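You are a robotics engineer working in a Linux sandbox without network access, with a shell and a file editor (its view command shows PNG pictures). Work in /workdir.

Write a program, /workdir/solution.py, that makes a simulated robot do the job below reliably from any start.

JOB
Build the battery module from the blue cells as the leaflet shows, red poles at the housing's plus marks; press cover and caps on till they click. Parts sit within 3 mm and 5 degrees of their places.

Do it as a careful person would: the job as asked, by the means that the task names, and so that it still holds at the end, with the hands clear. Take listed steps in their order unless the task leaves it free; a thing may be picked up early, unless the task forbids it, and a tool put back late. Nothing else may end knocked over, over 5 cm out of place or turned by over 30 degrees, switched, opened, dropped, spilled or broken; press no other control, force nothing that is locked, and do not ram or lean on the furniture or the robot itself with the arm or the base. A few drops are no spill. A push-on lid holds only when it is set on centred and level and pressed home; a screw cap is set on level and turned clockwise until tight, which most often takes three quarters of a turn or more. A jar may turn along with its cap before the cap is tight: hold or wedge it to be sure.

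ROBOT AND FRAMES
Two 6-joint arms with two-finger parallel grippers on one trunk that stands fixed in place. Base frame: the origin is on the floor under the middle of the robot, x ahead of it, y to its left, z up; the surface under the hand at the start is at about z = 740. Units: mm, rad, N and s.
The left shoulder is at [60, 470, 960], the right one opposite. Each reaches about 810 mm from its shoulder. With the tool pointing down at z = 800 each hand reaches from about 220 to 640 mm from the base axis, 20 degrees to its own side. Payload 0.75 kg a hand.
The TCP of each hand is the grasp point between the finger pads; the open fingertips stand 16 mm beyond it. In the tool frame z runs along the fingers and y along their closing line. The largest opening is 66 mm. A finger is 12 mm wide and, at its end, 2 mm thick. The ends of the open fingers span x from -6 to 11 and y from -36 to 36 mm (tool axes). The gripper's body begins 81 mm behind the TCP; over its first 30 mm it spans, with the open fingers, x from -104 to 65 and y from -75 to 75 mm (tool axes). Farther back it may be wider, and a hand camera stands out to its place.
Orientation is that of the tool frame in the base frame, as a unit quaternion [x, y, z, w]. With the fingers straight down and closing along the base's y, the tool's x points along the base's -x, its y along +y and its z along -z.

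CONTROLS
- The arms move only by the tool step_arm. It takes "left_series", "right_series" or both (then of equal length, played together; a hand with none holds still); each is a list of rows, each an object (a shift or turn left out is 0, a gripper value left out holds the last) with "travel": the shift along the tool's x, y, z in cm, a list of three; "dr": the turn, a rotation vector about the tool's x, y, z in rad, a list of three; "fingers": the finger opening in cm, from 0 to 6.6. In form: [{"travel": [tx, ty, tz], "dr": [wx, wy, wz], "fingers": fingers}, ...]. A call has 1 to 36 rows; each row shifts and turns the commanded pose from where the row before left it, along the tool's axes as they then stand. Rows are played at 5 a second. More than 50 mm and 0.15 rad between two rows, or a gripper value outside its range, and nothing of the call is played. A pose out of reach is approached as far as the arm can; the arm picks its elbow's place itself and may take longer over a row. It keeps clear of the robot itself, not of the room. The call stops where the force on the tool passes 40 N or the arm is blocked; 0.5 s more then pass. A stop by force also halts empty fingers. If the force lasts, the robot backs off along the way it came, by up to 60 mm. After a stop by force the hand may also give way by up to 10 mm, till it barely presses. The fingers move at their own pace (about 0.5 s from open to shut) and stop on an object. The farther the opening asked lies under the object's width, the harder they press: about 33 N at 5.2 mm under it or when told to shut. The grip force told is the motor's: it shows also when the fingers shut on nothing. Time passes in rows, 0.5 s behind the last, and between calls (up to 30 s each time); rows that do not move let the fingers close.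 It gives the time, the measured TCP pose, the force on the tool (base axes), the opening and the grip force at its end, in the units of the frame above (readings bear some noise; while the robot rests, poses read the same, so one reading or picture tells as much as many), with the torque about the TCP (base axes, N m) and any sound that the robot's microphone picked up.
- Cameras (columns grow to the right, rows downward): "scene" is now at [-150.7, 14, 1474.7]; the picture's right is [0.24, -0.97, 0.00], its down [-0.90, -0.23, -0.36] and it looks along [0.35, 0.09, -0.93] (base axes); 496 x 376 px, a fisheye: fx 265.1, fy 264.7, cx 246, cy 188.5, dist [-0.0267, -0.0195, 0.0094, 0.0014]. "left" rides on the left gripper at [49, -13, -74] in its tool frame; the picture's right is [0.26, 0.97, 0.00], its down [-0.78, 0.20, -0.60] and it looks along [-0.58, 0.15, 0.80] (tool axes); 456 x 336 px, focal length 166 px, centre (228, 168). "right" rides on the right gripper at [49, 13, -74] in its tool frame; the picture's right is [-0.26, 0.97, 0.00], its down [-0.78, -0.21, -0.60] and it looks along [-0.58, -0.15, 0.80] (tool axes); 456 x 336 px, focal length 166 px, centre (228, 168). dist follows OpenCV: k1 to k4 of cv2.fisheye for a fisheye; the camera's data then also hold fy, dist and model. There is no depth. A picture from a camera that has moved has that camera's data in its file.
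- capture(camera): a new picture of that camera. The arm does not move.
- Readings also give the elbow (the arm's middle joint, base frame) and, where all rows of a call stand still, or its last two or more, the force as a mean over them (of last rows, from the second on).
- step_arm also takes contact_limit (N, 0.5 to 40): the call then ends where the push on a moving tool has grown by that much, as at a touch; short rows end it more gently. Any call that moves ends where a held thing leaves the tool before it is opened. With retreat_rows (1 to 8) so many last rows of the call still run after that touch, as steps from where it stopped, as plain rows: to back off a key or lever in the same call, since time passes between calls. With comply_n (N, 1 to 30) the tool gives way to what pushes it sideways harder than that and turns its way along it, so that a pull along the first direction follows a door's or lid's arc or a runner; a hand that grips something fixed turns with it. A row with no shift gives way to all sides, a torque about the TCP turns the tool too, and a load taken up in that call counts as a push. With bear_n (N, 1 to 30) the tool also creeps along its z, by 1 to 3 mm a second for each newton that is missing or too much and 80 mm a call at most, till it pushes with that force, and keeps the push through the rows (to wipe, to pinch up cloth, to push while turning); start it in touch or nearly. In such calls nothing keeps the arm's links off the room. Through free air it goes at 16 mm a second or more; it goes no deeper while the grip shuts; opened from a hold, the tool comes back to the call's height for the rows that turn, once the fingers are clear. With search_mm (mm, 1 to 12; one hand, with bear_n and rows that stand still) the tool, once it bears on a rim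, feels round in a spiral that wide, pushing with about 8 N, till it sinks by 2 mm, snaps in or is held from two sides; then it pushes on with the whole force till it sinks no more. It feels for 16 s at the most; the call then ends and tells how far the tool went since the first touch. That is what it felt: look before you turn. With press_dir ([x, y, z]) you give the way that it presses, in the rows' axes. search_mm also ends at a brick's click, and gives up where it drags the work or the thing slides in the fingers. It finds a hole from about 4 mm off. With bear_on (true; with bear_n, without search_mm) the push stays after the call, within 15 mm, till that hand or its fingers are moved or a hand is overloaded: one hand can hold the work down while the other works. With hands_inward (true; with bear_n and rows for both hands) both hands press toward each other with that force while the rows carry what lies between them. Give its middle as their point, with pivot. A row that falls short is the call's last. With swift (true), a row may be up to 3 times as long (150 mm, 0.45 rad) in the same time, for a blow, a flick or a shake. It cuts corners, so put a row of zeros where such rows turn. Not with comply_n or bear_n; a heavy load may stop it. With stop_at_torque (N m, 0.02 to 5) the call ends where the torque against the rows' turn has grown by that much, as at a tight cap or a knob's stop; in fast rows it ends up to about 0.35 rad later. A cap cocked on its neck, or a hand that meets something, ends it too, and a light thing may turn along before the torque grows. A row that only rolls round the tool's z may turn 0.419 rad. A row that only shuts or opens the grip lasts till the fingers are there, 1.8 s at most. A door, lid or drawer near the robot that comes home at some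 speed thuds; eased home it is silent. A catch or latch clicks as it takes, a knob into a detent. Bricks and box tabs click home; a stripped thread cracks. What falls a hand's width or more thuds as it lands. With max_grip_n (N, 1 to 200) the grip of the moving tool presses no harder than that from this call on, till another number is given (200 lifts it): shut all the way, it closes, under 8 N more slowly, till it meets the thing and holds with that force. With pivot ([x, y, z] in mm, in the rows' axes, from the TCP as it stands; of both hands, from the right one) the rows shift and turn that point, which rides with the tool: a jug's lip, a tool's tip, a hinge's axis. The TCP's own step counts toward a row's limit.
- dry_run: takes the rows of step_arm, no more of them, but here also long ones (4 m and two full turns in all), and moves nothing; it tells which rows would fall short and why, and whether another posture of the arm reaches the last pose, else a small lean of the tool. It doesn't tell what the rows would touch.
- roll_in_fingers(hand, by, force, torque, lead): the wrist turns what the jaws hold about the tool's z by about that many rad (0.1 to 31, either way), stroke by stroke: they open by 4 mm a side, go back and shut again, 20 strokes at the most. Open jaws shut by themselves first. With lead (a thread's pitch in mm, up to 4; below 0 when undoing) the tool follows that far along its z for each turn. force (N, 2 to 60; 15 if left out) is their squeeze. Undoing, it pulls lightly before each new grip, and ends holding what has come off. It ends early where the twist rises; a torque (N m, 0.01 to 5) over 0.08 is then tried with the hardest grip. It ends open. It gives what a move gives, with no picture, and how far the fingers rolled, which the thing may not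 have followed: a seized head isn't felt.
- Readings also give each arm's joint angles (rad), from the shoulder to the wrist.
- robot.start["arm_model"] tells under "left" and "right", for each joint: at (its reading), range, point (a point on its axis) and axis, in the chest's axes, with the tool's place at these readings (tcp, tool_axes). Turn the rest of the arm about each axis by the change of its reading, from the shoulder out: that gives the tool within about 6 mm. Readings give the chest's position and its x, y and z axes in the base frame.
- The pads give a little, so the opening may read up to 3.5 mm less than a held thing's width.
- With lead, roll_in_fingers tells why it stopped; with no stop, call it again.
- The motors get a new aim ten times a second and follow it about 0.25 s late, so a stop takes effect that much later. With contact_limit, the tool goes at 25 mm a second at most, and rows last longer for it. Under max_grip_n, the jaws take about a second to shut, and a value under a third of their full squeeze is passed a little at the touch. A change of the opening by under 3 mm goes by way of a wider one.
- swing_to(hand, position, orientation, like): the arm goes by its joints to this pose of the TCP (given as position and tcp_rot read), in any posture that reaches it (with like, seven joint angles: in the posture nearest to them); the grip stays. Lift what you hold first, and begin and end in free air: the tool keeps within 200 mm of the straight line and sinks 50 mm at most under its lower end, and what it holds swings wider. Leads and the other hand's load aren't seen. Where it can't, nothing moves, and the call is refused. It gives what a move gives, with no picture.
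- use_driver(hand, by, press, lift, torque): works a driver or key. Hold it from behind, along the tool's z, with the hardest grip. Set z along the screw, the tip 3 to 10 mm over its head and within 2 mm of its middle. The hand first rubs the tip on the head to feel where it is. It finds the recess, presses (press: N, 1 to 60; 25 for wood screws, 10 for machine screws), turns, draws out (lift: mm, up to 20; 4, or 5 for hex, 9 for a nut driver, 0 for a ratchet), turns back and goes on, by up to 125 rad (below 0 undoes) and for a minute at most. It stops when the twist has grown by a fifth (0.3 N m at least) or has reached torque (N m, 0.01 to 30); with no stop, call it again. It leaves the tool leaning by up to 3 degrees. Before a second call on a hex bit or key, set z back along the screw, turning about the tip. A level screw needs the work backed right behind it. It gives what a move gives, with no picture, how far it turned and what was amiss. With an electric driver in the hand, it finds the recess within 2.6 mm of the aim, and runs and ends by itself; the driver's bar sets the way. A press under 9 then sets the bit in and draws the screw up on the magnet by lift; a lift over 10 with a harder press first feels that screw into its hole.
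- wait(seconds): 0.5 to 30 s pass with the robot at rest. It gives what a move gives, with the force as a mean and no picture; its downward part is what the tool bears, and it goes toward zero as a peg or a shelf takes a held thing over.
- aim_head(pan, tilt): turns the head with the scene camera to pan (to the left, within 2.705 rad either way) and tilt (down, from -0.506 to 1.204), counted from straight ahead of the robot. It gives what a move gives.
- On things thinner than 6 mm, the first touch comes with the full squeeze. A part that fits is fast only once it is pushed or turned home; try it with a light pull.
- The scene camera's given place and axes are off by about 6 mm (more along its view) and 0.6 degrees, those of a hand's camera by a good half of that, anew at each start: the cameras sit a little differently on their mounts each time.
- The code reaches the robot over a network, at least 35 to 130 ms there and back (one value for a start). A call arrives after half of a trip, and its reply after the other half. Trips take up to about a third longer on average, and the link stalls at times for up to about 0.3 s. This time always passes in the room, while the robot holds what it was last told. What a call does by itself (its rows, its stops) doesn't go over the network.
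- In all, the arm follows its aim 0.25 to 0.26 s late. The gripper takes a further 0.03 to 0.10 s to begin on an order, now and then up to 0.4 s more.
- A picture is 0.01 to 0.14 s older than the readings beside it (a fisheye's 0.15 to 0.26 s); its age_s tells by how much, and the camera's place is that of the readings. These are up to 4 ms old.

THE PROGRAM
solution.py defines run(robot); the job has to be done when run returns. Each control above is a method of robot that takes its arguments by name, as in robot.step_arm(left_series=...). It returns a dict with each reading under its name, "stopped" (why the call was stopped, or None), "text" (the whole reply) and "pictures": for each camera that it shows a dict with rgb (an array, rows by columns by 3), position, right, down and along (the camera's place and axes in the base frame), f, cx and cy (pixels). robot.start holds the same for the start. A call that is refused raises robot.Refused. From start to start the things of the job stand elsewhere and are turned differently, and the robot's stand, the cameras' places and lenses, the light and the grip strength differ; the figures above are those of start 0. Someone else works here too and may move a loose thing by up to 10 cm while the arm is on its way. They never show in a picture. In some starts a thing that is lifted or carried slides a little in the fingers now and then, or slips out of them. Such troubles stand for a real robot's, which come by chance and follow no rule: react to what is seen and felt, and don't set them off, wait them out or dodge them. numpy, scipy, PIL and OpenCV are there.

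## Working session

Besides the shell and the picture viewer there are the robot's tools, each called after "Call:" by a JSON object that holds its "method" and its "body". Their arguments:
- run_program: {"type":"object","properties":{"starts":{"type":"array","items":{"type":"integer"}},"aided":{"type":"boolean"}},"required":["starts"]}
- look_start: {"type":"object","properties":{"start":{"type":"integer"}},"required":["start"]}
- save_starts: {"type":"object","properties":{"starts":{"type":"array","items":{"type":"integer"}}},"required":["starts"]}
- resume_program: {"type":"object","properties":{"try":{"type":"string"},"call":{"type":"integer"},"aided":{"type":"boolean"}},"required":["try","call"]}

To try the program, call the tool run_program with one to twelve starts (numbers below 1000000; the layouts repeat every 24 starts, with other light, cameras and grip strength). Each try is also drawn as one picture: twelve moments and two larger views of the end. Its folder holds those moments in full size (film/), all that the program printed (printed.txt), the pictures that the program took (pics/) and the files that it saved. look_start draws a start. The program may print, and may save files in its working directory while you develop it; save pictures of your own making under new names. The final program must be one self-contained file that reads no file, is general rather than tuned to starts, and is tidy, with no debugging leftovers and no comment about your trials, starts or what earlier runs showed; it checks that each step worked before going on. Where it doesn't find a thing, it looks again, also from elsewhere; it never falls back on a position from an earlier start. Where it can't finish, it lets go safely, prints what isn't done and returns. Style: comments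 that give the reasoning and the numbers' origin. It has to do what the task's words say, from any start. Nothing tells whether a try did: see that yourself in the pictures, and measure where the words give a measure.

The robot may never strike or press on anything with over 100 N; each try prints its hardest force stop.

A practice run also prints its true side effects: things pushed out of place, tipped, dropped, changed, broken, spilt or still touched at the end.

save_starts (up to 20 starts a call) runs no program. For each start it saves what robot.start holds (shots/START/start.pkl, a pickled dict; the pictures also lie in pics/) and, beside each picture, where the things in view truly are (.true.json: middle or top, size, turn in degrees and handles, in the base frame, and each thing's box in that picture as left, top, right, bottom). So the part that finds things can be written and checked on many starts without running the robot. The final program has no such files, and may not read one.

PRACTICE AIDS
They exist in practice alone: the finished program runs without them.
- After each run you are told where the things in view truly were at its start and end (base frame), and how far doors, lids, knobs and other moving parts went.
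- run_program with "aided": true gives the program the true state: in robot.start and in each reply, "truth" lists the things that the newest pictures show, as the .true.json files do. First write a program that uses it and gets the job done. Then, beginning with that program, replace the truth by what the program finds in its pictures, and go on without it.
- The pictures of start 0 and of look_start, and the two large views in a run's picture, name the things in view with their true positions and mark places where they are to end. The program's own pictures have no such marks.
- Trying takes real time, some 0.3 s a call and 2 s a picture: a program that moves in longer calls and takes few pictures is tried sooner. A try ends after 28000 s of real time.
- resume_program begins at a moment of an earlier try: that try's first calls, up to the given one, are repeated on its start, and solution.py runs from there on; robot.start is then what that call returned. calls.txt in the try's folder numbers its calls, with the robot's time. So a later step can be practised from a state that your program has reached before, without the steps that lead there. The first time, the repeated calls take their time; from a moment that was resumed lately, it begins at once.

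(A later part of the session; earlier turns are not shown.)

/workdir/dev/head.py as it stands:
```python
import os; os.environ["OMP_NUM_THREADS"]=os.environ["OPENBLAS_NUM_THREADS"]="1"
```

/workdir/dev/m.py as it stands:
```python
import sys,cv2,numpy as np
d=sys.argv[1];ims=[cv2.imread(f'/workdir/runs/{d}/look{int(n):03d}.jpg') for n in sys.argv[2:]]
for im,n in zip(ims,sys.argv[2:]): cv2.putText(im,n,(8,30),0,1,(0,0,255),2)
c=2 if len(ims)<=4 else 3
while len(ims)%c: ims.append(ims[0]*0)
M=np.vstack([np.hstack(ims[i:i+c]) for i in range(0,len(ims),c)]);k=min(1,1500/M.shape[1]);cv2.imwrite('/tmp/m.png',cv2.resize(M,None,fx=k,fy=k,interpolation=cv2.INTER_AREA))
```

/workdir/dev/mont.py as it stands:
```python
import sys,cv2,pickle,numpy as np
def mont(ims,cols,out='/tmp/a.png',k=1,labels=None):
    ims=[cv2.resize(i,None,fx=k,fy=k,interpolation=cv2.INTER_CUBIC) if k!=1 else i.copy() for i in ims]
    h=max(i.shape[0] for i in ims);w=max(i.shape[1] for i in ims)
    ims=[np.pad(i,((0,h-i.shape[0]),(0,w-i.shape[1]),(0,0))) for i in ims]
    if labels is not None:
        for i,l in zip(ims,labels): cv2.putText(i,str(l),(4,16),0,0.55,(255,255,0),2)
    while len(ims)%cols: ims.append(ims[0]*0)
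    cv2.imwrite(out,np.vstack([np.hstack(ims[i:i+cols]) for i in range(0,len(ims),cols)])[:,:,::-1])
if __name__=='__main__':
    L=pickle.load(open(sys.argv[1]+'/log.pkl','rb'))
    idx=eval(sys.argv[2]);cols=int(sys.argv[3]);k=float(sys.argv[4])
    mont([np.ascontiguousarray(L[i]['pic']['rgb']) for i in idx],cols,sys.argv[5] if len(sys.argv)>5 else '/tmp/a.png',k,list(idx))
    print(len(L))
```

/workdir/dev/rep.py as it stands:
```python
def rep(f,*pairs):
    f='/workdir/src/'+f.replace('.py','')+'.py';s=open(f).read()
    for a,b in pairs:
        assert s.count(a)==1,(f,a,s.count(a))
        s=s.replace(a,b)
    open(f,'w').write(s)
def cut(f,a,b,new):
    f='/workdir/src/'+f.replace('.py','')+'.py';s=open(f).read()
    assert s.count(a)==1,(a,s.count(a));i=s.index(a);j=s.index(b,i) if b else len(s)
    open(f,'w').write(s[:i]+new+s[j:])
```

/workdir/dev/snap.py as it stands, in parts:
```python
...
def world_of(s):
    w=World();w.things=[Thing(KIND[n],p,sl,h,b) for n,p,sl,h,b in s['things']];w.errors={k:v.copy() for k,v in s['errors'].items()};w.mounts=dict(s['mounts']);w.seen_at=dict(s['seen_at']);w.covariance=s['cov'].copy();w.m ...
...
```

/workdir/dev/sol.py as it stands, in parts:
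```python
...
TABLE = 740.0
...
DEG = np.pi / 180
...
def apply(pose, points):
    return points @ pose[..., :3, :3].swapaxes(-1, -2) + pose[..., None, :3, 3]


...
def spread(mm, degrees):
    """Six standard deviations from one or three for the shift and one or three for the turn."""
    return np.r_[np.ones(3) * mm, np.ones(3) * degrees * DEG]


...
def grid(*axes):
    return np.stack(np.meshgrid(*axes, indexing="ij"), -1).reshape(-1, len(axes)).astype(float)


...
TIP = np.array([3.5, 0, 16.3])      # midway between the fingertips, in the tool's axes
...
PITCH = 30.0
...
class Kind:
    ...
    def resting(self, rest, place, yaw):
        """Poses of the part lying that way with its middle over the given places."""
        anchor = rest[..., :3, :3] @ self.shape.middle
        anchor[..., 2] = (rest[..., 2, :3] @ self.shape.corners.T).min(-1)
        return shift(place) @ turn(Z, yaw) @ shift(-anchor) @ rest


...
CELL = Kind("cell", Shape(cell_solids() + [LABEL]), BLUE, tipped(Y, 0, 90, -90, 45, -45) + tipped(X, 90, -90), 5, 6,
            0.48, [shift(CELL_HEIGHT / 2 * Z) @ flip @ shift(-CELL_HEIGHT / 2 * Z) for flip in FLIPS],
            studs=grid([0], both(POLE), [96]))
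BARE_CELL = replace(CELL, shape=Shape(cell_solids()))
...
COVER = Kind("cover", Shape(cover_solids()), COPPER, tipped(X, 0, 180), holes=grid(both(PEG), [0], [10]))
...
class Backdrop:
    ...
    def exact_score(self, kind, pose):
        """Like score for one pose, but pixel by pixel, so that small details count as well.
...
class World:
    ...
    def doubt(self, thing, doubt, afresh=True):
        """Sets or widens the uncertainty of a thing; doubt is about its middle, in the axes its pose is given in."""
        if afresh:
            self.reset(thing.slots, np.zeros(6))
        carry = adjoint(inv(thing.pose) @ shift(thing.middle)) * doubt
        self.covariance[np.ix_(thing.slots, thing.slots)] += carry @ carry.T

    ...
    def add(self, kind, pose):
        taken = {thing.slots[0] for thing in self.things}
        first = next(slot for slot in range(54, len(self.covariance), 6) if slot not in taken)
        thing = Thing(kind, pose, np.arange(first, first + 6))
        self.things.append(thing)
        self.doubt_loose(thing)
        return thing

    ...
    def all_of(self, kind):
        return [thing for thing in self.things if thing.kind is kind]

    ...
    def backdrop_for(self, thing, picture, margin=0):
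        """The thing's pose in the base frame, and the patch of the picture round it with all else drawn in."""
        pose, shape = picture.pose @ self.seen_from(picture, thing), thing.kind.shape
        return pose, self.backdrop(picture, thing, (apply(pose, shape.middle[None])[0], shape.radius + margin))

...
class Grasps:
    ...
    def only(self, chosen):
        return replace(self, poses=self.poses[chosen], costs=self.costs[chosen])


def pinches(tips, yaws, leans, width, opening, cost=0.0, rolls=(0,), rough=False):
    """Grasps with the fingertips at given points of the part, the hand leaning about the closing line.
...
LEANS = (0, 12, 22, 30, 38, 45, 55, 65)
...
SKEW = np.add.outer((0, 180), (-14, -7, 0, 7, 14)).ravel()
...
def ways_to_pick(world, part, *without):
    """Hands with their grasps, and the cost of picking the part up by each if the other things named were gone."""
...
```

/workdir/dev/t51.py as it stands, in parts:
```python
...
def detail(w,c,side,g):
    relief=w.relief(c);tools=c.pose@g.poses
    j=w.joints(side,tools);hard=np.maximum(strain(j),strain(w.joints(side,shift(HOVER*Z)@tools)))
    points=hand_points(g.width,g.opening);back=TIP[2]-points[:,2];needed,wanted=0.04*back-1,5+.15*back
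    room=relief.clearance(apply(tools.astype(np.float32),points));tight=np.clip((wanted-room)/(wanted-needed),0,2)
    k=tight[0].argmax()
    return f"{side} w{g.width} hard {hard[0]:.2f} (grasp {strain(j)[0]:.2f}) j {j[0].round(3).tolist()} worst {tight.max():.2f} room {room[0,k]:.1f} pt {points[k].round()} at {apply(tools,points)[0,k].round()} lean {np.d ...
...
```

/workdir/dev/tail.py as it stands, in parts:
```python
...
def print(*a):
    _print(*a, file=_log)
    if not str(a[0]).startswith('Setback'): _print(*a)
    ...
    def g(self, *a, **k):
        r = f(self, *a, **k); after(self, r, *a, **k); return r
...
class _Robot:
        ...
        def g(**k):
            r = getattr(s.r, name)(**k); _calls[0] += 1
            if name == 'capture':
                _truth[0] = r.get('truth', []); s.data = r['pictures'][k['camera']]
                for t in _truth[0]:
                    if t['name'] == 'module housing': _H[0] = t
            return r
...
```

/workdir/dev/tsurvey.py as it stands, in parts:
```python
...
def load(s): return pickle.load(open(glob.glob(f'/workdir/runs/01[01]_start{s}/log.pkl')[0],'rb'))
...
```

```bash
cd /workdir/dev && cat > /tmp/e.py <<'EOF'
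from rep import rep,cut
cut('d_world','''        """Takes on a pose that looks almost the same if 100 px''','''        self.doubt(thing, spread(2, 3))
        return True

    def tell_ends''','''        """Takes on a pose that looks almost the same if 100 px or more speak for it. Returns whether there is one.

        A cell's label has no say, since a lamp mirrored in the other side looks much the same. Its poles must outweigh
        the blurred rim of its body, about 4 % of what shows of it.
        """
        kind, blur = (BARE_CELL, 0.04) if thing.kind is CELL else (thing.kind, 0)
        gains, areas, _ = sum(np.transpose([backdrop.exact_score(kind, pose @ change) for change in kind.lookalikes])
                              for pose, backdrop in (self.backdrop_for(thing, view, PITCH) for view in pictures))
        if gains.max() < gains[0] + 100 + blur * areas[0]:
            return False
        thing.pose = thing.pose @ kind.lookalikes[gains.argmax()]
''')
rep('e_plans',('''                 pinches(grid([0], [0], (45, 70)), np.add.outer''','''                 pinches(grid([0], [0], (12, 78)), SKEW, range(0, 180, 10), 57, 66, 12, (-14, -7, 0, 7, 14), True),
                 pinches(grid([0], [0], (45, 70)), np.add.outer'''),
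('''pinches(grid(range(-90, 91, 15), [0], [0.8]), SKEW, LEANS[:6], 59, 66, 3, rough=True),''','''pinches(grid(range(-105, 106, 15), [0], [0.8]), SKEW, LEANS[:6], 59, 66, 3, rough=True),'''),
('''pinches(grid(range(-60, 61, 15), [0], [4]), SKEW, LEANS[:6], 59, 66, 3, (-7, 0, 7), True),''','''pinches(grid(range(-72, 73, 12), [0], [4]), SKEW, LEANS[:7], 59, 66, 3, (-14, -7, 0, 7, 14), True),'''))
EOF
PYTHONPATH=. python3 /tmp/e.py && cd .. && cat src/*.py > dev/sol.py && cd dev && cat tsurv2.py && cat > t58.py <<'EOF'
from t51 import *
s=pickle.load(open('/tmp/w322.pkl','rb'));w=world_of(s);c=w.all_of(COVER)[0]
for x,y,yaw in ((640,-29.5,-95.8),(633,-7,-90),(640,-15,-95),(650,-50,-95),(630,-29,-85)):
    c.pose=COVER.resting(np.eye(4),(x,y,TABLE),yaw*DEG)
    t0=time.time();holds,costs=ways_to_pick(w,c)
    rows=[(side,g.only([k])) for side,g in holds for k in range(len(g.poses))]
    print(x,y,yaw,'%.1fs'%(time.time()-t0))
    for i in np.argsort(costs)[:2]: print('  ',round(costs[i],1),detail(w,c,*rows[i]),apply(rows[i][1].poses[0],TIP[None]).round())
EOF
python3 t58.py
```

```text
# replays the surveys of earlier runs and compares with the layout's truth
from pics import *
import sys,time,tsurvey,os
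RUNS=[d.split('/')[-1] for d in sorted(glob.glob('/workdir/runs/0[1-9][0-9]_start*')) if int(d.split('/')[-1][:3])>=16 and os.path.exists(d+'/trace.txt')]
a=sys.argv[1]
runs=RUNS[:len(RUNS)//2] if a=='range(48,60)' else RUNS[len(RUNS)//2:] if a=='range(60,72)' else a.split(',')
for run in runs:
    t=time.time();ps=pictures(run);w=World();w.find_station(ps[0]);w.take_stock(ps);n=len(w.things);w.find_parts(ps,PARTS,unusual=True)
    for th in w.things: th.quality=1 if th.kind in FIXTURES else w.presence(th,ps)
    late=[(t.kind.name,t.middle.round().tolist(),round(t.quality,2)) for t in w.things[n:]]
    a,out=tsurvey.compare(w,tsurvey.truths(tsurvey.load(48+int(run.split('start')[1])%24)))
    print(run,'%.0fs'%(time.time()-t),a[:5],a[-20:],'late' if late else '',late or '',*['\n    '+o for o in out],flush=True)
640 -29.5 -95.8 0.2s
   18.8 right w59 hard 0.47 (grasp 0.47) j [0.373, 1.164, 0.816, 0.935, 0.867, -1.774] worst 0.90 room 0.0 pt [12. 39.  8.] at [ 595. -111.  745.] lean 47 roll -0.24 [[69. -0. 15.]]
   21.0 right w59 hard 0.63 (grasp 0.63) j [0.377, 1.18, 0.782, 0.892, 0.871, -1.217] worst 0.97 room 0.0 pt [16. 44. -3.] at [ 586. -105.  761.] lean 45 roll 0.12 [[69.  1. 11.]]
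633 -7 -90 0.1s
   159.4 right w59 hard 1.34 (grasp 1.34) j [0.397, 1.251, 0.734, 1.138, 0.85, -1.711] worst 2.00 room -14.7 pt [ 19.  47. -10.] at [583. -88. 748.] lean 55 roll -0.12 [[57.  0. 12.]]
   164.9 left w59 hard 1.30 (grasp 1.30) j [-0.537, 1.247, 0.584, -0.563, 0.768, 1.26] worst 2.00 room -28.9 pt [ 29. -55. -37.] at [567.  96. 766.] lean 40 roll 0.24 [[-58.   0.  14.]]
640 -15 -95 0.1s
   154.7 right w59 hard 1.31 (grasp 1.31) j [0.483, 1.248, 0.583, 0.594, 0.855, -1.141] worst 2.00 room -70.3 pt [ 29.  55. -37.] at [ 569. -100.  770.] lean 39 roll -0.12 [[46.  0. 11.]]
   157.6 right w59 hard 1.32 (grasp 1.32) j [0.353, 1.249, 0.757, 1.141, 0.908, 1.369] worst 2.00 room -14.7 pt [-12. -47. -10.] at [ 585. -109.  748.] lean 55 roll 0.12 [[69.  0. 12.]]
650 -50 -95 0.1s
   3.4 right w59 hard 0.24 (grasp 0.24) j [0.378, 1.129, 0.843, 0.706, 0.805, 1.782] worst 0.49 room 8.0 pt [ 32. -59. -46.] at [ 576. -120.  810.] lean 39 roll 0.12 [[70.  0. 11.]]
   3.5 right w59 hard 0.11 (grasp 0.11) j [0.355, 1.125, 0.899, 0.927, 0.773, -1.56] worst 0.45 room 4.2 pt [16. 44. -3.] at [ 597. -132.  750.] lean 45 roll -0.12 [[69.  0. 11.]]
630 -29 -85 0.1s
   19.2 right w59 hard 0.92 (grasp 0.92) j [0.396, 1.209, 0.664, 0.727, 0.948, -1.615] worst 0.88 room 2.0 pt [-18.  54. -27.] at [ 573. -113.  787.] lean 40 roll -0.24 [[70.  0. 14.]]
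   19.4 right w59 hard 0.96 (grasp 0.96) j [0.388, 1.213, 0.669, 0.727, 0.949, 1.515] worst 0.88 room 2.0 pt [ 25. -54. -27.] at [ 573. -113.  787.] lean 40 roll 0.24 [[70.  0. 14.]]
```

```bash
cd /workdir/dev && cat > /tmp/e.py <<'EOF'
from rep import rep,cut
rep('e_plans',('''SKEW, LEANS[:7], 59, 66, 3, (-14, -7, 0, 7, 14), True),''','''SKEW, range(0, 60, 5), 59, 66, 3, (-6, 0, 6), True),'''))
EOF
PYTHONPATH=. python3 /tmp/e.py && cd .. && cat src/*.py > dev/sol.py && (cd dev && python3 t58.py) && ./build.sh dev/tail.py && cat build.sh
```

```text
640 -29.5 -95.8 0.2s
   11.4 right w59 hard 0.81 (grasp 0.81) j [0.392, 1.198, 0.724, 0.743, 0.911, 1.88] worst 0.97 room 0.0 pt [ -9. -44.  -3.] at [ 586. -110.  754.] lean 40 roll 0.00 [[69.  0.  7.]]
   11.6 right w59 hard 0.89 (grasp 0.89) j [0.399, 1.206, 0.692, 0.733, 0.92, -1.238] worst 0.97 room 0.0 pt [16. 44. -3.] at [ 586. -110.  754.] lean 40 roll 0.00 [[69.  0.  7.]]
633 -7 -90 0.1s
   162.9 right w59 hard 1.38 (grasp 1.38) j [0.413, 1.255, 0.675, 0.979, 0.865, -1.547] worst 2.00 room -12.1 pt [ 19.  47. -10.] at [583. -88. 751.] lean 50 roll -0.10 [[57.  0. 11.]]
   164.3 right w59 hard 1.39 (grasp 1.39) j [0.407, 1.256, 0.689, 0.985, 0.865, 1.577] worst 2.00 room -12.1 pt [-12. -47. -10.] at [583. -88. 751.] lean 50 roll 0.10 [[57.  0. 11.]]
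640 -15 -95 0.1s
   156.1 right w59 hard 1.32 (grasp 1.32) j [0.479, 1.249, 0.527, 0.423, 0.977, -1.009] worst 2.00 room -50.9 pt [  4.  59. -37.] at [567. -98. 789.] lean 31 roll -0.10 [[70.  0. 10.]]
   156.8 right w59 hard 1.33 (grasp 1.33) j [0.471, 1.25, 0.595, 0.656, 0.85, -1.186] worst 2.00 room -71.5 pt [ 29.  55. -37.] at [ 569. -101.  769.] lean 40 roll -0.10 [[45.  0. 10.]]
650 -50 -95 0.1s
   3.4 right w59 hard 0.29 (grasp 0.29) j [0.374, 1.141, 0.821, 0.757, 0.819, -1.383] worst 0.42 room 8.0 pt [-22.  59. -37.] at [ 578. -120.  801.] lean 40 roll -0.10 [[69.  0. 10.]]
   3.5 right w59 hard 0.18 (grasp 0.18) j [0.352, 1.135, 0.877, 0.918, 0.794, -1.537] worst 0.42 room 4.5 pt [16. 44. -3.] at [ 597. -132.  750.] lean 45 roll -0.10 [[69.  0. 11.]]
630 -29 -85 0.1s
   137.6 right w59 hard 0.57 (grasp 0.57) j [0.363, 1.174, 0.846, 1.046, 0.829, -1.658] worst 1.09 room 0.0 pt [-22.  59. -37.] at [ 570. -112.  798.] lean 50 roll -0.10 [[69.  1. 11.]]
   141.0 right w59 hard 0.52 (grasp 0.52) j [0.383, 1.169, 0.805, 0.893, 0.833, -1.514] worst 1.12 room 0.0 pt [-26.  59. -46.] at [ 568. -111.  808.] lean 45 roll -0.10 [[69.  1. 11.]]
#!/bin/bash
# build.sh [tail]: concatenates src/*.py (and a dev-only tail) into solution.py; without a tail the note() lines are dropped
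cd /workdir; cat src/*.py > dev/sol.py
if [ -n "$1" ]; then cat dev/head.py src/*.py "$@" > solution.py; else cat src/*.py | grep -v '^ *note(' > solution.py; fi
python3 -c "import ast;ast.parse(open('solution.py').read())"
```

Call:
{"method": "resume_program", "body": {"try": "035_start322", "call": 46, "aided": true}}

```text
start 322: the program ran to its end; ended at 1150 s after 436 calls; force stops 0; side effects: none; picture: runs/037_start322/film.png
truly, at the start (base frame, mm): blue cell middle [428.0, 253.0, 797.0], turned -84.0 degrees; blue cell middle [515.0, 298.0, 797.0], turned 110.0 degrees; blue cell middle [453.0, 501.0, 791.0], turned 156.0 degrees; blue cell middle [687.0, 192.0, 753.0], turned -171.0 degrees; blue cell middle [684.0, 297.0, 791.0], turned 176.0 degrees; blue cell middle [598.0, 479.0, 753.0], turned -79.0 degrees; busbar carrier middle [398.0, -275.0, 749.0], turned -162.0 degrees; copper strap middle [434.0, -450.0, 745.0], turned -41.0 degrees; copper strap middle [403.0, -74.0, 745.0], turned -88.0 degrees; copper strap middle [451.0, -96.0, 745.0], turned -73.0 degrees; copper strap middle [588.0, -248.0, 745.0], turned 22.0 degrees; copper strap middle [373.0, -408.0, 745.0], turned 88.0 degrees; silver strap middle [551.0, -187.0, 745.0], turned 85.0 degrees; busbar cover middle [663.0, -98.0, 748.0], turned 85.0 degrees; red pole cap middle [411.0, 24.0, 750.0], turned -144.0 degrees; black pole cap middle [452.0, 145.0, 750.0], turned -22.0 degrees
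truly, at the end (base frame, mm): blue cell middle [535.0, -44.0, 801.0], turned -90.0 degrees; blue cell middle [534.0, 45.0, 801.0], turned 90.0 degrees; blue cell middle [535.0, 75.0, 801.0], turned -89.0 degrees; blue cell middle [534.0, -75.0, 801.0], turned 90.0 degrees; blue cell middle [535.0, -15.0, 801.0], turned 90.0 degrees; blue cell middle [535.0, 15.0, 801.0], turned -90.0 degrees; busbar carrier middle [534.0, 0.0, 849.0], turned -91.0 degrees; busbar cover middle [534.0, 0.0, 852.0], turned 89.0 degrees; black pole cap middle [517.0, -105.0, 857.0], turned 119.0 degrees; mica strip middle [390.0, 715.0, 751.0], turned -89.0 degrees; mica strip middle [475.0, 715.0, 751.0], turned -90.0 degrees
The module is built.
```

```bash
cd /workdir && grep -E "Setback|SEARCHED|PUSH|ROOM|END|cover" runs/037_start322/trace.txt | cut -c1-220 | head -30; python3 dev/m.py 037_start322 1 2 3 4
```

```text
 PUSH cover [639.7 -31.8 748. ] 123.34 301.04
 ROOM cover [640. -32. 748.] up1.00 right cost 131.2 home False stop [ 555. -352.] rough True w59 lean 50
    look#1 cover held=False ok=True pres 0.98 agree 0.78 d [ 0.6 -0.3  0.2] [ 0.2 -0.2  0.2] true [ 38. 101.   2.] yaw -6 tilt 0 err [-0.8  1.   0.6]
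    look#2 cover held=True ok=True pres 0.56 agree 0.86 d [ 1.7  1.7 -0.1] [ 5.6 -0.   0.6] true [ 37. 100.  45.] yaw -5 tilt 0 err [-1.2  0.7 -0.7]
    look#3 cover held=True ok=True pres 0.78 agree 0.86 d [ 0.1  0.2 -0.6] [0.2 0.4 0.2] true [357.  14.  50.] yaw -7 tilt 0 err [-0.8  0.5  0.9]
    look#4 cover held=False ok=True pres 0.95 agree 0.79 d [ 0.   0.1 -0.4] [ 0.5 -0.  -0.2] true [357.  16.   2.] yaw -7 tilt 0 err [-0.4 -0.1  0.5]
 LEG cover [ 556. -352.  748.] up1.00 right cost 1.6 home True stop None rough False w58.2 lean 38
    look#109 cover held=False ok=True pres 0.92 agree 0.71 d [-0.1  0.3 -0. ] [0.2 0.1 0.1] true [357.  16.   2.] yaw -7 tilt 0 err [ 1.  -0.4  0.1]
    look#110 cover held=True ok=True pres 0.87 agree 0.12/0.12/0.13/0.60 d [ 1.1  0.5 -1.8] [-0.4 -3.4 -0.2] true [357.  16.  43.] yaw -7 tilt 3 err [-0.3 -0.3  0.9]
Setback: stopped in row 8 (right hand): the held thing left the tool; the commanded pose is now the measured one
SEARCHED cover [ 559.9 -313.4    0. ] -> [([553.0, -315.0, 748.0], np.float64(1.0))]  true [321.  14.   2.] yaw -20 tilt 0 err [-0.3 -0.6  0.2]
 LEG cover [ 553. -315.  748.] up1.00 right cost 1.4 home True stop None rough False w58.2 lean 38
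    look#111 cover held=False ok=True pres 0.97 agree 0.85 d [0.1 0.8 0.5] [ 0.  -0.1 -0.7] true [321.  14.   2.] yaw -20 tilt 0 err [0.1 0.1 0.7]
    look#112 cover held=True ok=True pres 0.95 agree 0.84 d [-0.2 -0.  -0.7] [0.6 0.4 0.1] true [322.  15.  46.] yaw -20 tilt 0 err [-0.7 -0.2  0.2]
    look#113 cover held=True ok=True pres 0.74 agree 0.80 d [ 0.  -0.1 -0.1] [-0.1  0.   0. ] true [ -1.  -2. 131.] yaw 0 tilt 1 err [0.2 0.3 0.5]
    look#114 cover held=False ok=True pres 0.65 agree 0.95 d [ 0.1 -0.5 -1.4] [ 0.9 -0.5  0.2] true [ -1.  -1. 106.] yaw 0 tilt 0 err [0.5 0.6 0.9]
END cpu 113 calls 436
```

View /tmp/m.png

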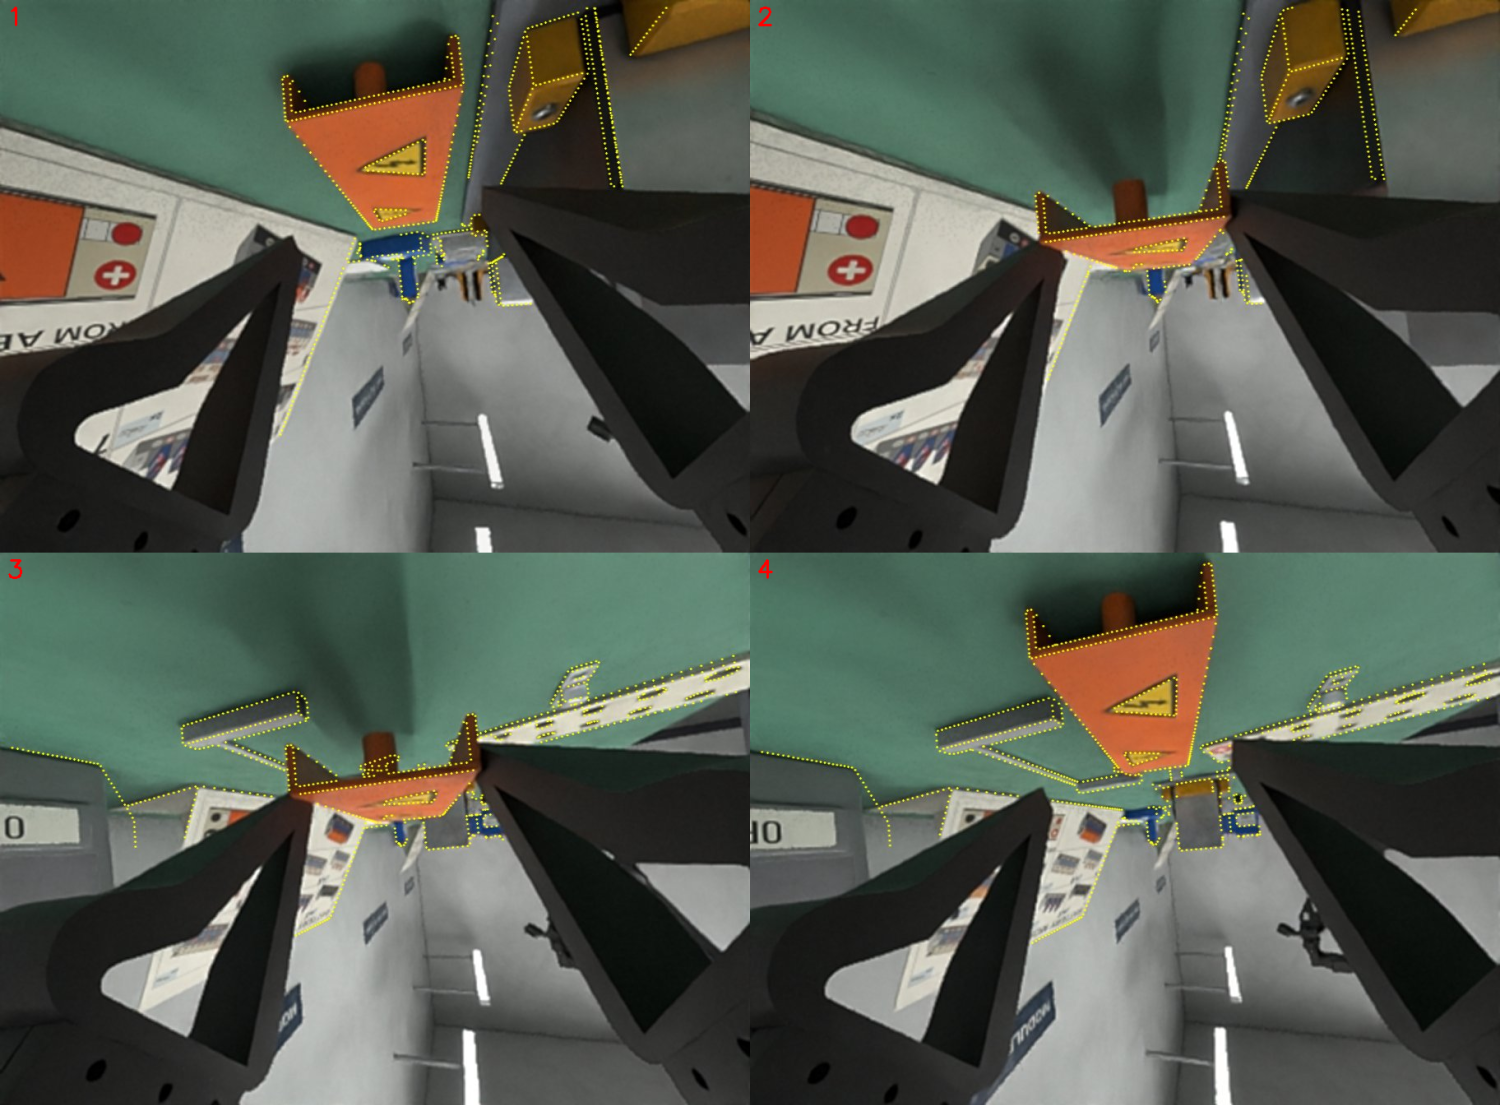

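```bash
cd /workdir; cd dev && sed -n 30,50p tsurvey.py; export OMP_NUM_THREADS=1 OPENBLAS_NUM_THREADS=1; A=$(ls -d ../runs/024_* | xargs -n1 basename | paste -sd,); B=$(ls -d ../runs/025_* ../runs/036_* | xargs -n1 basename | paste -sd,); nohup python3 tsurv2.py $A > /tmp/sa.txt 2>&1 & 
cd /workdir/dev; export OMP_NUM_THREADS=1 OPENBLAS_NUM_THREADS=1; B=$(ls -d ../runs/025_* ../runs/036_* | xargs -n1 basename | paste -sd,); nohup python3 tsurv2.py $B > /tmp/sb.txt 2>&1 &
cd /workdir; cat runs/035_start317/printed.txt | head -30; grep -n "look#44\|look#43\|look#42" runs/036_start317/trace.txt | cut -c1-150; wc -l runs/035_start317/calls.txt; sed -n 150,215p runs/035_start317/calls.txt | tr '\n' ';'
```

```text
        if th.kind is HOUSING: t['centre'][2]=790
        if np.linalg.norm(t['centre']-th.middle)>28: out.append(f'EXTRA {th.kind.name} {th.middle.round()} q{getattr(th,"quality",0):.2f}')
        else: pairs.append((th,t))
    out+=[f"MISS {t['name']} {t['centre']}" for t in T if not any(t is u for _,u in pairs)]
    A=np.array([th.middle for th,t in pairs if th.kind is not LEAFLET]);B=np.array([t['centre'] for th,t in pairs if th.kind is not LEAFLET])
    A[:,2]=B[:,2]=0;R=Rotation.align_vectors(B-B.mean(0),A-A.mean(0))[0];g=R.as_rotvec()[2]/DEG;E=[];sc=np.sqrt(((A-A.mean(0))**2).sum()/((B-B.mean(0))**2).sum())
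    for th,t in pairs:
        e=R.apply(th.middle-A.mean(0))+B.mean(0)-t['centre'];M=R.as_matrix()@th.pose[:3,:3]
        tilt=np.degrees(np.arccos(np.clip(M[2,2],-1,1)));dy=0
        if t['tilt']<20 and 'cap' not in t['name']:
            per=180 if th.kind in(COPPER_STRAP,SILVER_STRAP,COVER) else 360
            dy=(np.degrees(np.arctan2(M[1,0],M[0,0]))-t['yaw']+per/2)%per-per/2
        if th.kind is not LEAFLET: E.append(np.linalg.norm(e))
        if verbose or np.linalg.norm(e)>(12 if th.kind is LEAFLET else LIM) or abs(dy)>LIM+1 or abs(tilt-t['tilt'])>LIM+1: out.append(f"{th.kind.name} {t['centre']} e{e.round(1)} yaw{dy:.1f} tilt{tilt:.1f}/{t['tilt']} q{getattr(th,'quality',0):.2f}")
    return f'n={len(w.things)-6} gauge {(A-B).mean(0).round(1)} {g:.1f} scale {sc:.4f} med {np.median(E):.1f} minq {min(getattr(t,"quality",1) for t in w.things):.2f}',out
def survey(s,idx=None):
    L=load(s);P={c:Palette() for c in('scene','left','right')}
    ps=[Picture(l['cam'],l['pic'],P[l['cam']],l['r']) for i,l in enumerate(L) if idx is None or i in idx]
    w=World();w.find_station(ps[0]);w.take_stock(ps);n=len(w.things);w.find_parts(ps,PARTS,unusual=True)
    if len(w.things)>n: print('  late',[(t.kind.name,t.middle.round(),round(w.presence(t,ps),2)) for t in w.things[n:]])
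    for th in w.things: th.quality=1 if th.kind in FIXTURES else w.presence(th,ps)
Setback: the cell lies otherwise than was thought
Setback: the cell lies otherwise than was thought
Setback: the cell lies otherwise than was thought
Setback: the cell lies otherwise than was thought
Setback: the cell may not be there at all
Setback: the cell lies otherwise than was thought
Setback: the cell is not where it was
Setback: the cell lies otherwise than was thought
Setback: the cell lies otherwise than was thought
Setback: the cell lies otherwise than was thought
Setback: the cell lies otherwise than was thought
Setback: the cell may not be there at all
Setback: the cell lies otherwise than was thought
Setback: the cell lies otherwise than was thought
Setback: the cell lies otherwise than was thought
Setback: the cell lies otherwise than was thought
Setback: the cell may not be there at all
Setback: the cell lies otherwise than was thought
Setback: the cell lies otherwise than was thought
Setback: the cell lies otherwise than was thought
Not done: cell, carrier, copper strap, copper strap, copper strap, copper strap, copper strap, silver strap, silver strap, cover, red cap, black cap
256:    look#42 cell held=True ok=True pres 1.10 agree 0.81 d [0.2 0.1 0.1] [ 0.1 -0.2  0.1] true [ 14.   1. 116.] yaw -1 tilt 0 err [-0.1 -0.5 -0.9]
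263:    look#43 cell held=True ok=True pres 1.25 agree 0.81 d [ 1.2 -0.4 -0. ] [-0.2 -0.8  0.1] true [15.  1. 55.] yaw -1 tilt 0 err [-0.6 -0.7 -0.7]
268:    look#44 cell held=False ok=True pres 0.59 agree 0.73 d [-1.3  0.6  0.6] [ 0.4  0.6 -0.5] true [15.  1. 55.] yaw -1 tilt 0 err [ 0.2 -0.9 -0.1]
335 runs/035_start317/calls.txt
150 379.5 s capture;151 388.5 s step_arm;152 394.8 s step_arm;153 394.9 s capture;154 397.8 s step_arm;155 399.5 s step_arm;156 401.5 s step_arm;157 401.6 s capture;158 407.4 s step_arm;159 407.4 s capture;160 409.8 s step_arm;161 409.8 s capture;162 413.0 s step_arm;163 414.8 s step_arm;164 414.9 s capture;165 416.7 s step_arm;166 418.7 s step_arm;167 418.7 s capture;168 426.8 s step_arm;169 431.7 s step_arm;170 431.8 s capture;171 439.0 s step_arm;172 439.1 s capture;173 446.1 s step_arm;174 446.2 s capture;175 453.3 s step_arm;176 453.5 s capture;177 459.7 s step_arm;178 459.7 s capture;179 464.4 s step_arm;180 464.5 s capture;181 467.4 s step_arm;182 467.5 s capture;183 470.8 s step_arm;184 470.8 s capture;185 473.9 s step_arm;186 474.0 s capture;187 479.7 s step_arm;188 479.8 s capture;189 484.7 s step_arm;190 484.8 s capture;191 487.5 s step_arm;192 487.6 s capture;193 493.3 s step_arm;194 493.3 s capture;195 500.1 s step_arm;196 505.0 s step_arm;197 505.1 s capture;198 511.2 s step_arm;199 511.3 s capture;200 514.2 s step_arm;201 514.3 s capture;202 517.4 s step_arm;203 517.4 s capture;204 520.1 s step_arm;205 520.1 s capture;206 525.9 s step_arm;207 525.9 s capture;208 529.9 s step_arm;209 530.0 s capture;210 532.7 s step_arm;211 532.7 s capture;212 537.5 s step_arm;213 542.0 s step_arm;214 542.1 s capture;215 552.8 s step_arm;
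```

Call:
{"method": "run_program", "body": {"starts": [317], "aided": true}}

```text
start 317: the program ran to its end; ended at 830 s after 360 calls; force stops 0; side effects: none; picture: runs/038_start317/film.png
truly, at the start (base frame, mm): blue cell middle [341.0, 2.0, 791.0], turned 98.0 degrees; blue cell middle [395.0, 255.0, 797.0], turned -90.0 degrees; blue cell middle [483.0, 214.0, 797.0], turned -59.0 degrees; blue cell middle [648.0, 164.0, 791.0], turned 112.0 degrees; blue cell middle [573.0, 292.0, 797.0], turned -153.0 degrees; blue cell middle [555.0, 426.0, 753.0], turned -136.0 degrees; busbar carrier middle [577.0, -350.0, 761.0], turned -90.0 degrees; copper strap middle [499.0, -506.0, 745.0], turned 156.0 degrees; copper strap middle [457.0, -285.0, 745.0], turned -97.0 degrees; copper strap middle [379.0, -208.0, 745.0], turned 70.0 degrees; copper strap middle [311.0, -75.0, 745.0], turned 119.0 degrees; copper strap middle [368.0, -462.0, 745.0], turned 52.0 degrees; silver strap middle [397.0, -34.0, 745.0], turned 82.0 degrees; silver strap middle [381.0, -119.0, 745.0], turned 64.0 degrees; busbar cover middle [313.0, -286.0, 748.0], turned -91.0 degrees; red pole cap middle [609.0, -52.0, 750.0], turned -88.0 degrees
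truly, at the end (base frame, mm): blue cell middle [484.0, -95.0, 801.0], turned -90.0 degrees; blue cell middle [485.0, -35.0, 801.0], turned -90.0 degrees; blue cell middle [485.0, 25.0, 801.0], turned -90.0 degrees; blue cell middle [485.0, -65.0, 801.0], turned 89.0 degrees; blue cell middle [485.0, -5.0, 801.0], turned 90.0 degrees; blue cell middle [484.0, -125.0, 801.0], turned 90.0 degrees; busbar carrier middle [484.0, -51.0, 849.0], turned -90.0 degrees; copper strap middle [469.0, -20.0, 850.0], turned 91.0 degrees; copper strap middle [501.0, 10.0, 850.0], turned -90.0 degrees; silver strap middle [470.0, 40.0, 850.0], turned -89.0 degrees; busbar cover middle [484.0, -51.0, 852.0], turned 90.0 degrees; red pole cap middle [468.0, 54.0, 857.0], turned -113.0 degrees; mica strip middle [340.0, 665.0, 751.0], turned -89.0 degrees; mica strip middle [425.0, 665.0, 751.0], turned -90.0 degrees; end block middle [340.0, 840.0, 756.0], turned -90.0 degrees
The module is built.
```

```bash
cd /workdir; grep -E "Setback|SEARCHED|PUSH|ROOM|END|LEG cell" runs/038_start317/trace.txt | cut -c1-200; sleep 200; cat /tmp/sa.txt /tmp/sb.txt | cut -c1-200
```

```text
 ROOM silver strap [403. -30. 745.] up1.00 right cost 5.6 home False stop [ 518. -309.] rough True w8.6 lean 12
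 ROOM red cap [615. -46. 750.] up1.00 right cost 6.9 home False stop [ 500. -234.] rough False w15.5 lean 38
 LEG cell [486. 218. 797.] up1.00 left cost 2.7 home True stop None rough False w56 lean 22
 LEG cell [398. 258. 797.] up1.00 left cost 1.9 home True stop None rough False w56 lean 38
 LEG cell [346.   6. 790.] up1.00 right cost 1.3 home True stop None rough False w56 lean 12
 LEG cell [575. 297. 797.] up1.00 left cost 3.7 home True stop None rough False w56 lean 38
 LEG cell [651. 171. 790.] up1.00 left cost 7.2 home False stop [369. -20.] rough False w56 lean 38
 LEG cell [370. -19. 790.] up1.00 right cost 2.2 home True stop None rough False w56 lean 22
 LEG cell [555. 431. 753.] up-0.00 left cost 8.9 home False stop [392. -47.] rough False w56 lean 25
 LEG cell [397. -46. 790.] up1.00 right cost 2.1 home True stop None rough False w56 lean 23
END cpu 94 calls 360
024_start241 23s n=17  99 med 0.6 minq 0.44  
024_start243 26s n=17  00 med 0.7 minq 0.48  
024_start245 27s n=17  00 med 0.5 minq 0.47  
024_start247 22s n=17  14 med 0.6 minq 0.59  
024_start249 37s n=17  12 med 0.6 minq 0.59  
024_start251 28s n=17  07 med 0.5 minq 0.49  
024_start253 28s n=17  93 med 0.6 minq 0.52  
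024_start255 26s n=17  01 med 0.5 minq 0.57  
024_start257 28s n=17  04 med 0.6 minq 0.50  
024_start259 24s n=17  04 med 0.7 minq 0.60  
024_start261 23s n=17  02 med 0.5 minq 0.58  
024_start263 26s n=16  09 med 0.6 minq 0.42   
    MISS copper strap [359.0, -111.0, 745.0]
025_start248 21s n=17  96 med 0.5 minq 0.72  
025_start264 23s n=17  03 med 0.7 minq 0.58  
025_start265 24s n=17  04 med 0.7 minq 0.48  
025_start266 25s n=17  16 med 0.6 minq 0.43 late [('red cap', [280.0, -233.0, 750.0], np.float64(0.43))]
025_start267 36s n=17  06 med 0.5 minq 0.63  
025_start268 23s n=17  08 med 0.7 minq 0.64  
025_start269 28s n=17  06 med 0.5 minq 0.51  
025_start270 25s n=17  03 med 0.5 minq 0.54  
025_start271 25s n=17  02 med 0.6 minq 0.50  
025_start272 25s n=17  97 med 0.5 minq 0.53  
025_start273 27s n=17  10 med 0.6 minq 0.62  
025_start274 26s n=17  13 med 0.6 minq 0.51  
036_start317 28s n=17  01 med 0.5 minq 0.56  
036_start322 23s n=17  14 med 0.7 minq 0.57  
```

```bash
cd /workdir && ./build.sh && awk 'length>120{print FILENAME": "FNR}' solution.py; grep -n "note(\|truth\|open(\|pickle\|import " solution.py; python3 -m pyflakes solution.py 2>/dev/null; sed -n 1,58p solution.py; sed -n 283,338p src/d_world.py; diff <(cat /tmp/src_034/*.py) <(cat src/*.py)
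```

```text
9:from copy import deepcopy
10:from dataclasses import dataclass, field, replace
11:from functools import cached_property
12:from itertools import product
14:import cv2
15:import numpy as np
16:from scipy.spatial import ConvexHull
17:from scipy.spatial.transform import Rotation
"""Builds the battery module as its leaflet shows.

Every part is described by a few convex solids. The program finds those solids in the pictures and fits them, together
with the errors of the arms and cameras, in one Kalman filter. A planner picks a grasp that works both where a part lies
and where it belongs, with stops on the mat where no single grasp does; a part that no grasp gets at is pushed clear
first. Each part is measured again before it is gripped, while it is held and after it is let go, and a step that fails
is repeated from a new look. Units: mm, rad, N; poses are 4 x 4 matrices.
"""
from copy import deepcopy
from dataclasses import dataclass, field, replace
from functools import cached_property
from itertools import product

import cv2
import numpy as np
from scipy.spatial import ConvexHull
from scipy.spatial.transform import Rotation

TABLE = 740.0
SIDES = ("left", "right")
X, Y, Z = np.eye(3)
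DEG = np.pi / 180


class Setback(Exception):
    """A step did not work out; the part is looked for again and the step is repeated."""

    def __init__(self, what, tries=1):
        super().__init__(what)
        self.tries = tries      # how many of the step's tries this uses up


# ---------------------------------------------------------------------------------------------------------------- poses

def frame(rot=np.eye(3), pos=(0, 0, 0)):
    rot, pos = np.asarray(rot), np.asarray(pos, float)
    pose = np.zeros(np.broadcast_shapes(rot.shape[:-2], pos.shape[:-1]) + (4, 4))
    pose[..., :3, :3], pose[..., :3, 3], pose[..., 3, 3] = rot, pos, 1
    return pose


def shift(pos):
    return frame(pos=pos)


def turn(axis, angle):
    vectors = np.multiply.outer(angle, axis)
    return frame(Rotation.from_rotvec(vectors.reshape(-1, 3)).as_matrix().reshape(vectors.shape + (3,)))


def inv(pose):
    rot = pose[..., :3, :3].swapaxes(-1, -2)
    return frame(rot, -(rot @ pose[..., :3, 3:])[..., 0])


def apply(pose, points):
    return points @ pose[..., :3, :3].swapaxes(-1, -2) + pose[..., None, :3, 3]

        """
        camera, own = picture.camera, CAMERA_SLOTS[picture.camera]
        if camera in SIDES:
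            self.drift(picture)
        things = [thing for thing in self.things if thing not in without]
        errors, poses = self.errors[camera], [thing.pose for thing in things]
        change, prior = np.zeros(len(self.covariance)), self.covariance
        moves = self.place_camera(picture)
        vague = moves @ prior[np.ix_(own, own)] @ moves.T
        if camera in SIDES and np.sqrt(np.trace(vague[3:, 3:])) > 0.8 * DEG:
            change[own] = prior[np.ix_(own, own)] @ moves.T @ np.linalg.solve(vague, self.aim_roughly(picture, vague))
        for turn_number, reach in enumerate((5, 4, 3, 2, 2)):
            self.errors[camera] = errors + change[own]
            for thing, pose in zip(things, poses):
                thing.pose = pose @ twist(change[thing.slots])
            moves = self.place_camera(picture)
            scene = self.scene(picture, things)
            if turn_number in (0, 2):
                outlines = [picture.outline(scene, index) for index in range(len(things))]
            weight, pull, agreement = np.zeros_like(prior), np.zeros_like(change), {}
            for thing, (_, pose), outline in zip(things, scene, outlines):
                if len(outline[0]) < 8:
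                    continue
                matrix, vector, agreement[thing] = picture.edge_equations(pose, outline, reach)
                if reach < 4 and agreement[thing] < 0.25:
                    continue
                soften = np.linalg.inv(np.eye(6) + matrix @ picture.vagueness(thing.kind.shape, pose))
                rows = np.zeros((6, len(prior)))
                rows[:, thing.slots] = np.eye(6)
                if not thing.hand:
                    rows[:, own] = -adjoint(inv(pose)) @ moves
                weight += rows.T @ soften @ matrix @ rows
                pull += rows.T @ soften @ vector
            posterior = np.linalg.solve(np.eye(len(prior)) + prior @ weight, prior)
            change = posterior @ (pull + weight @ change)
        self.covariance = (posterior + posterior.T) / 2
        self.errors[camera] = errors
        for thing, pose in zip(things, poses):
            thing.pose = pose
        self.correct(change)
        self.place_camera(picture)
        return agreement

    # ---- finding things

    def find_mat(self, pictures):
        """Outlines the mat by a vote among the pictures, in which the closer ones count more."""
        places, votes = grid(np.arange(100, 1000, 3), np.arange(-800, 800, 3), [TABLE]), 0
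        for picture in pictures:
            self.place_camera(picture)
            seen = apply(inv(picture.pose), places).astype(np.float32)
            density = Backdrop(picture, self.fingers(picture)).gain(seen, MAT)[1]
            votes = votes + density * (picture.fit(MAT, picture.project(seen)) - 0.5)
        wide = cv2.morphologyEx(np.uint8(votes > 0).reshape(300, -1), cv2.MORPH_OPEN, np.ones((9, 9))).ravel() > 0
        if wide.sum() < 9000:
            raise Setback("the mat is not in view")
260a261
> LABEL = grid((12, 12.55), both(22.2), (34, 64.7)), GREY     # on one side of each cell
264,266c265
<     solids = [(grid(both(12.45), both(28), (0, 89.7)), BLUE),
<               (grid(both(8.4), (-28.1, -27), (67.5, 85.6)), RED),
<               (grid((12, 12.55), both(22.2), (34, 64.7)), GREY)]
---
>     solids = [(grid(both(12.45), both(28), (0, 89.7)), BLUE), (grid(both(8.4), (-28.1, -27), (67.5, 85.6)), RED)]
380,381c379,380
< CELL = Kind("cell", Shape(cell_solids()), BLUE, tipped(Y, 0, 90, -90, 45, -45) + tipped(X, 90, -90), 5, 6, 0.48,
<             [shift(CELL_HEIGHT / 2 * Z) @ flip @ shift(-CELL_HEIGHT / 2 * Z) for flip in FLIPS],
---
> CELL = Kind("cell", Shape(cell_solids() + [LABEL]), BLUE, tipped(Y, 0, 90, -90, 45, -45) + tipped(X, 90, -90), 5, 6,
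>             0.48, [shift(CELL_HEIGHT / 2 * Z) @ flip @ shift(-CELL_HEIGHT / 2 * Z) for flip in FLIPS],
382a382
> BARE_CELL = replace(CELL, shape=Shape(cell_solids()))
630c630
<         if kind is CELL:        # half of a cell is as grey as the tray, and more where it mirrors a lamp
---
>         if kind in (CELL, BARE_CELL):       # half of a cell is as grey as the tray, and more where it mirrors a lamp
1121,1124c1121,1129
<         """Takes on a pose that looks almost the same if 100 px or more speak for it. Returns whether there is one."""
<         gains = sum(np.array([backdrop.exact_score(thing.kind, pose @ change)[0] for change in thing.kind.lookalikes])
<                     for pose, backdrop in (self.backdrop_for(thing, picture, PITCH) for picture in pictures))
<         if gains.max() < gains[0] + 100:
---
>         """Takes on a pose that looks almost the same if 100 px or more speak for it. Returns whether there is one.
> 
>         A cell's label has no say, since a lamp mirrored in the other side looks much the same. Its poles must outweigh
>         the blurred rim of its body, about 4 % of what shows of it.
>         """
>         kind, blur = (BARE_CELL, 0.04) if thing.kind is CELL else (thing.kind, 0)
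>         gains, areas, _ = sum(np.transpose([backdrop.exact_score(kind, pose @ change) for change in kind.lookalikes])
>                               for pose, backdrop in (self.backdrop_for(thing, view, PITCH) for view in pictures))
>         if gains.max() < gains[0] + 100 + blur * areas[0]:
1126c1131
<         thing.pose = thing.pose @ thing.kind.lookalikes[gains.argmax()]
---
>         thing.pose = thing.pose @ kind.lookalikes[gains.argmax()]
1328a1334
>                  pinches(grid([0], [0], (12, 78)), SKEW, range(0, 180, 10), 57, 66, 12, (-14, -7, 0, 7, 14), True),
1333c1339
<                     pinches(grid(range(-90, 91, 15), [0], [0.8]), SKEW, LEANS[:6], 59, 66, 3, rough=True),
---
>                     pinches(grid(range(-105, 106, 15), [0], [0.8]), SKEW, LEANS[:6], 59, 66, 3, rough=True),
1336c1342
<                   pinches(grid(range(-60, 61, 15), [0], [4]), SKEW, LEANS[:6], 59, 66, 3, (-7, 0, 7), True),
---
>                   pinches(grid(range(-72, 73, 12), [0], [4]), SKEW, range(0, 60, 5), 59, 66, 3, (-6, 0, 6), True),
```

```bash
cd /workdir && cp solution.py dev/cand_039.py && rm -rf /tmp/src_039 && cp -r src /tmp/src_039; cat dev/verify.py
```

```text
# verify.py RUN : close-ups of the bare straps and of both caps, from the pictures that each try took
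import sys,glob,json,cv2,numpy as np,os
import pickle
def housing(s):
    for f in sorted(glob.glob('/workdir/runs/0*_start*/survey.pkl'))[::-1]:
        if int(f.split('start')[1].split('/')[0])%24==s%24: return pickle.load(open(f,'rb'))['things'][0][1][:2,3]
def top(f,h):
    c=json.load(open(f[:-3]+'json'));im=cv2.imread(f)
    y,x=np.meshgrid(np.arange(150,-150,-.7),np.arange(55,-55,-.7));P=np.stack([x+h[0],y+h[1],x*0+846],-1)-c['position']
    q=P@np.array([c['right'],c['down'],c['along']]).T;u=(q[...,:2]/np.maximum(q[...,2:],1)*c['f']+(c['cx'],c['cy'])).astype(np.float32)
    ok=(u[...,0]>0)&(u[...,0]<456)&(u[...,1]>0)&(u[...,1]<225)&(q[...,2]>5)
    return cv2.remap(im,u,None,cv2.INTER_CUBIC),ok,im,c
rows=[]
for d in sorted(glob.glob(f'/workdir/runs/{sys.argv[1]}_start*'))[slice(*eval(sys.argv[2])) if len(sys.argv)>2 else slice(None)]:
    s=int(d.split('start')[1]);h=housing(s);fs=[f for f in sorted(glob.glob(d+'/pics/*.png'),key=lambda f:int(os.path.basename(f).split('_')[0])) if 'scene' not in f]
    info=[]
    for f in fs[-220:]:
        c=json.load(open(f[:-3]+'json'));p=np.array(c['position'])
        if np.hypot(*(p[:2]-h))>260: continue
        t,ok,im,c=top(f,h);b,g,r=np.moveaxis(t.astype(float),-1,0);org=(r>1.35*g)&(g>1.15*b)&(r>100)
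        m=np.zeros_like(ok);m[40:118,100:330]=1
        look=p+np.array(c['along'])*(846-p[2])/min(c['along'][2],-.05)
        info.append((f,(org&m).sum()/m.sum(),(ok&m).sum()/m.sum(),p,im))
    first=next(i for i in range(len(info)) if info[i][1]>.33 and all(x[1]>.2 or x[2]<.5 for x in info[i:i+3]))
    bare=[x for x in info[:first] if x[1]<.22 and x[2]>.5][-2:]
    cov=[x for x in info[first:] if x[1]>.15]
    red=[x for x in cov if x[3][1]>h[1]][-1:] or cov[-2:-1]
    row=np.hstack([x[4][:250] for x in bare+red+cov[-1:]]);cv2.putText(row,str(s),(5,25),0,.9,(0,255,255),2);rows.append(row)
cv2.imwrite('/tmp/m.png',np.vstack(rows))
```

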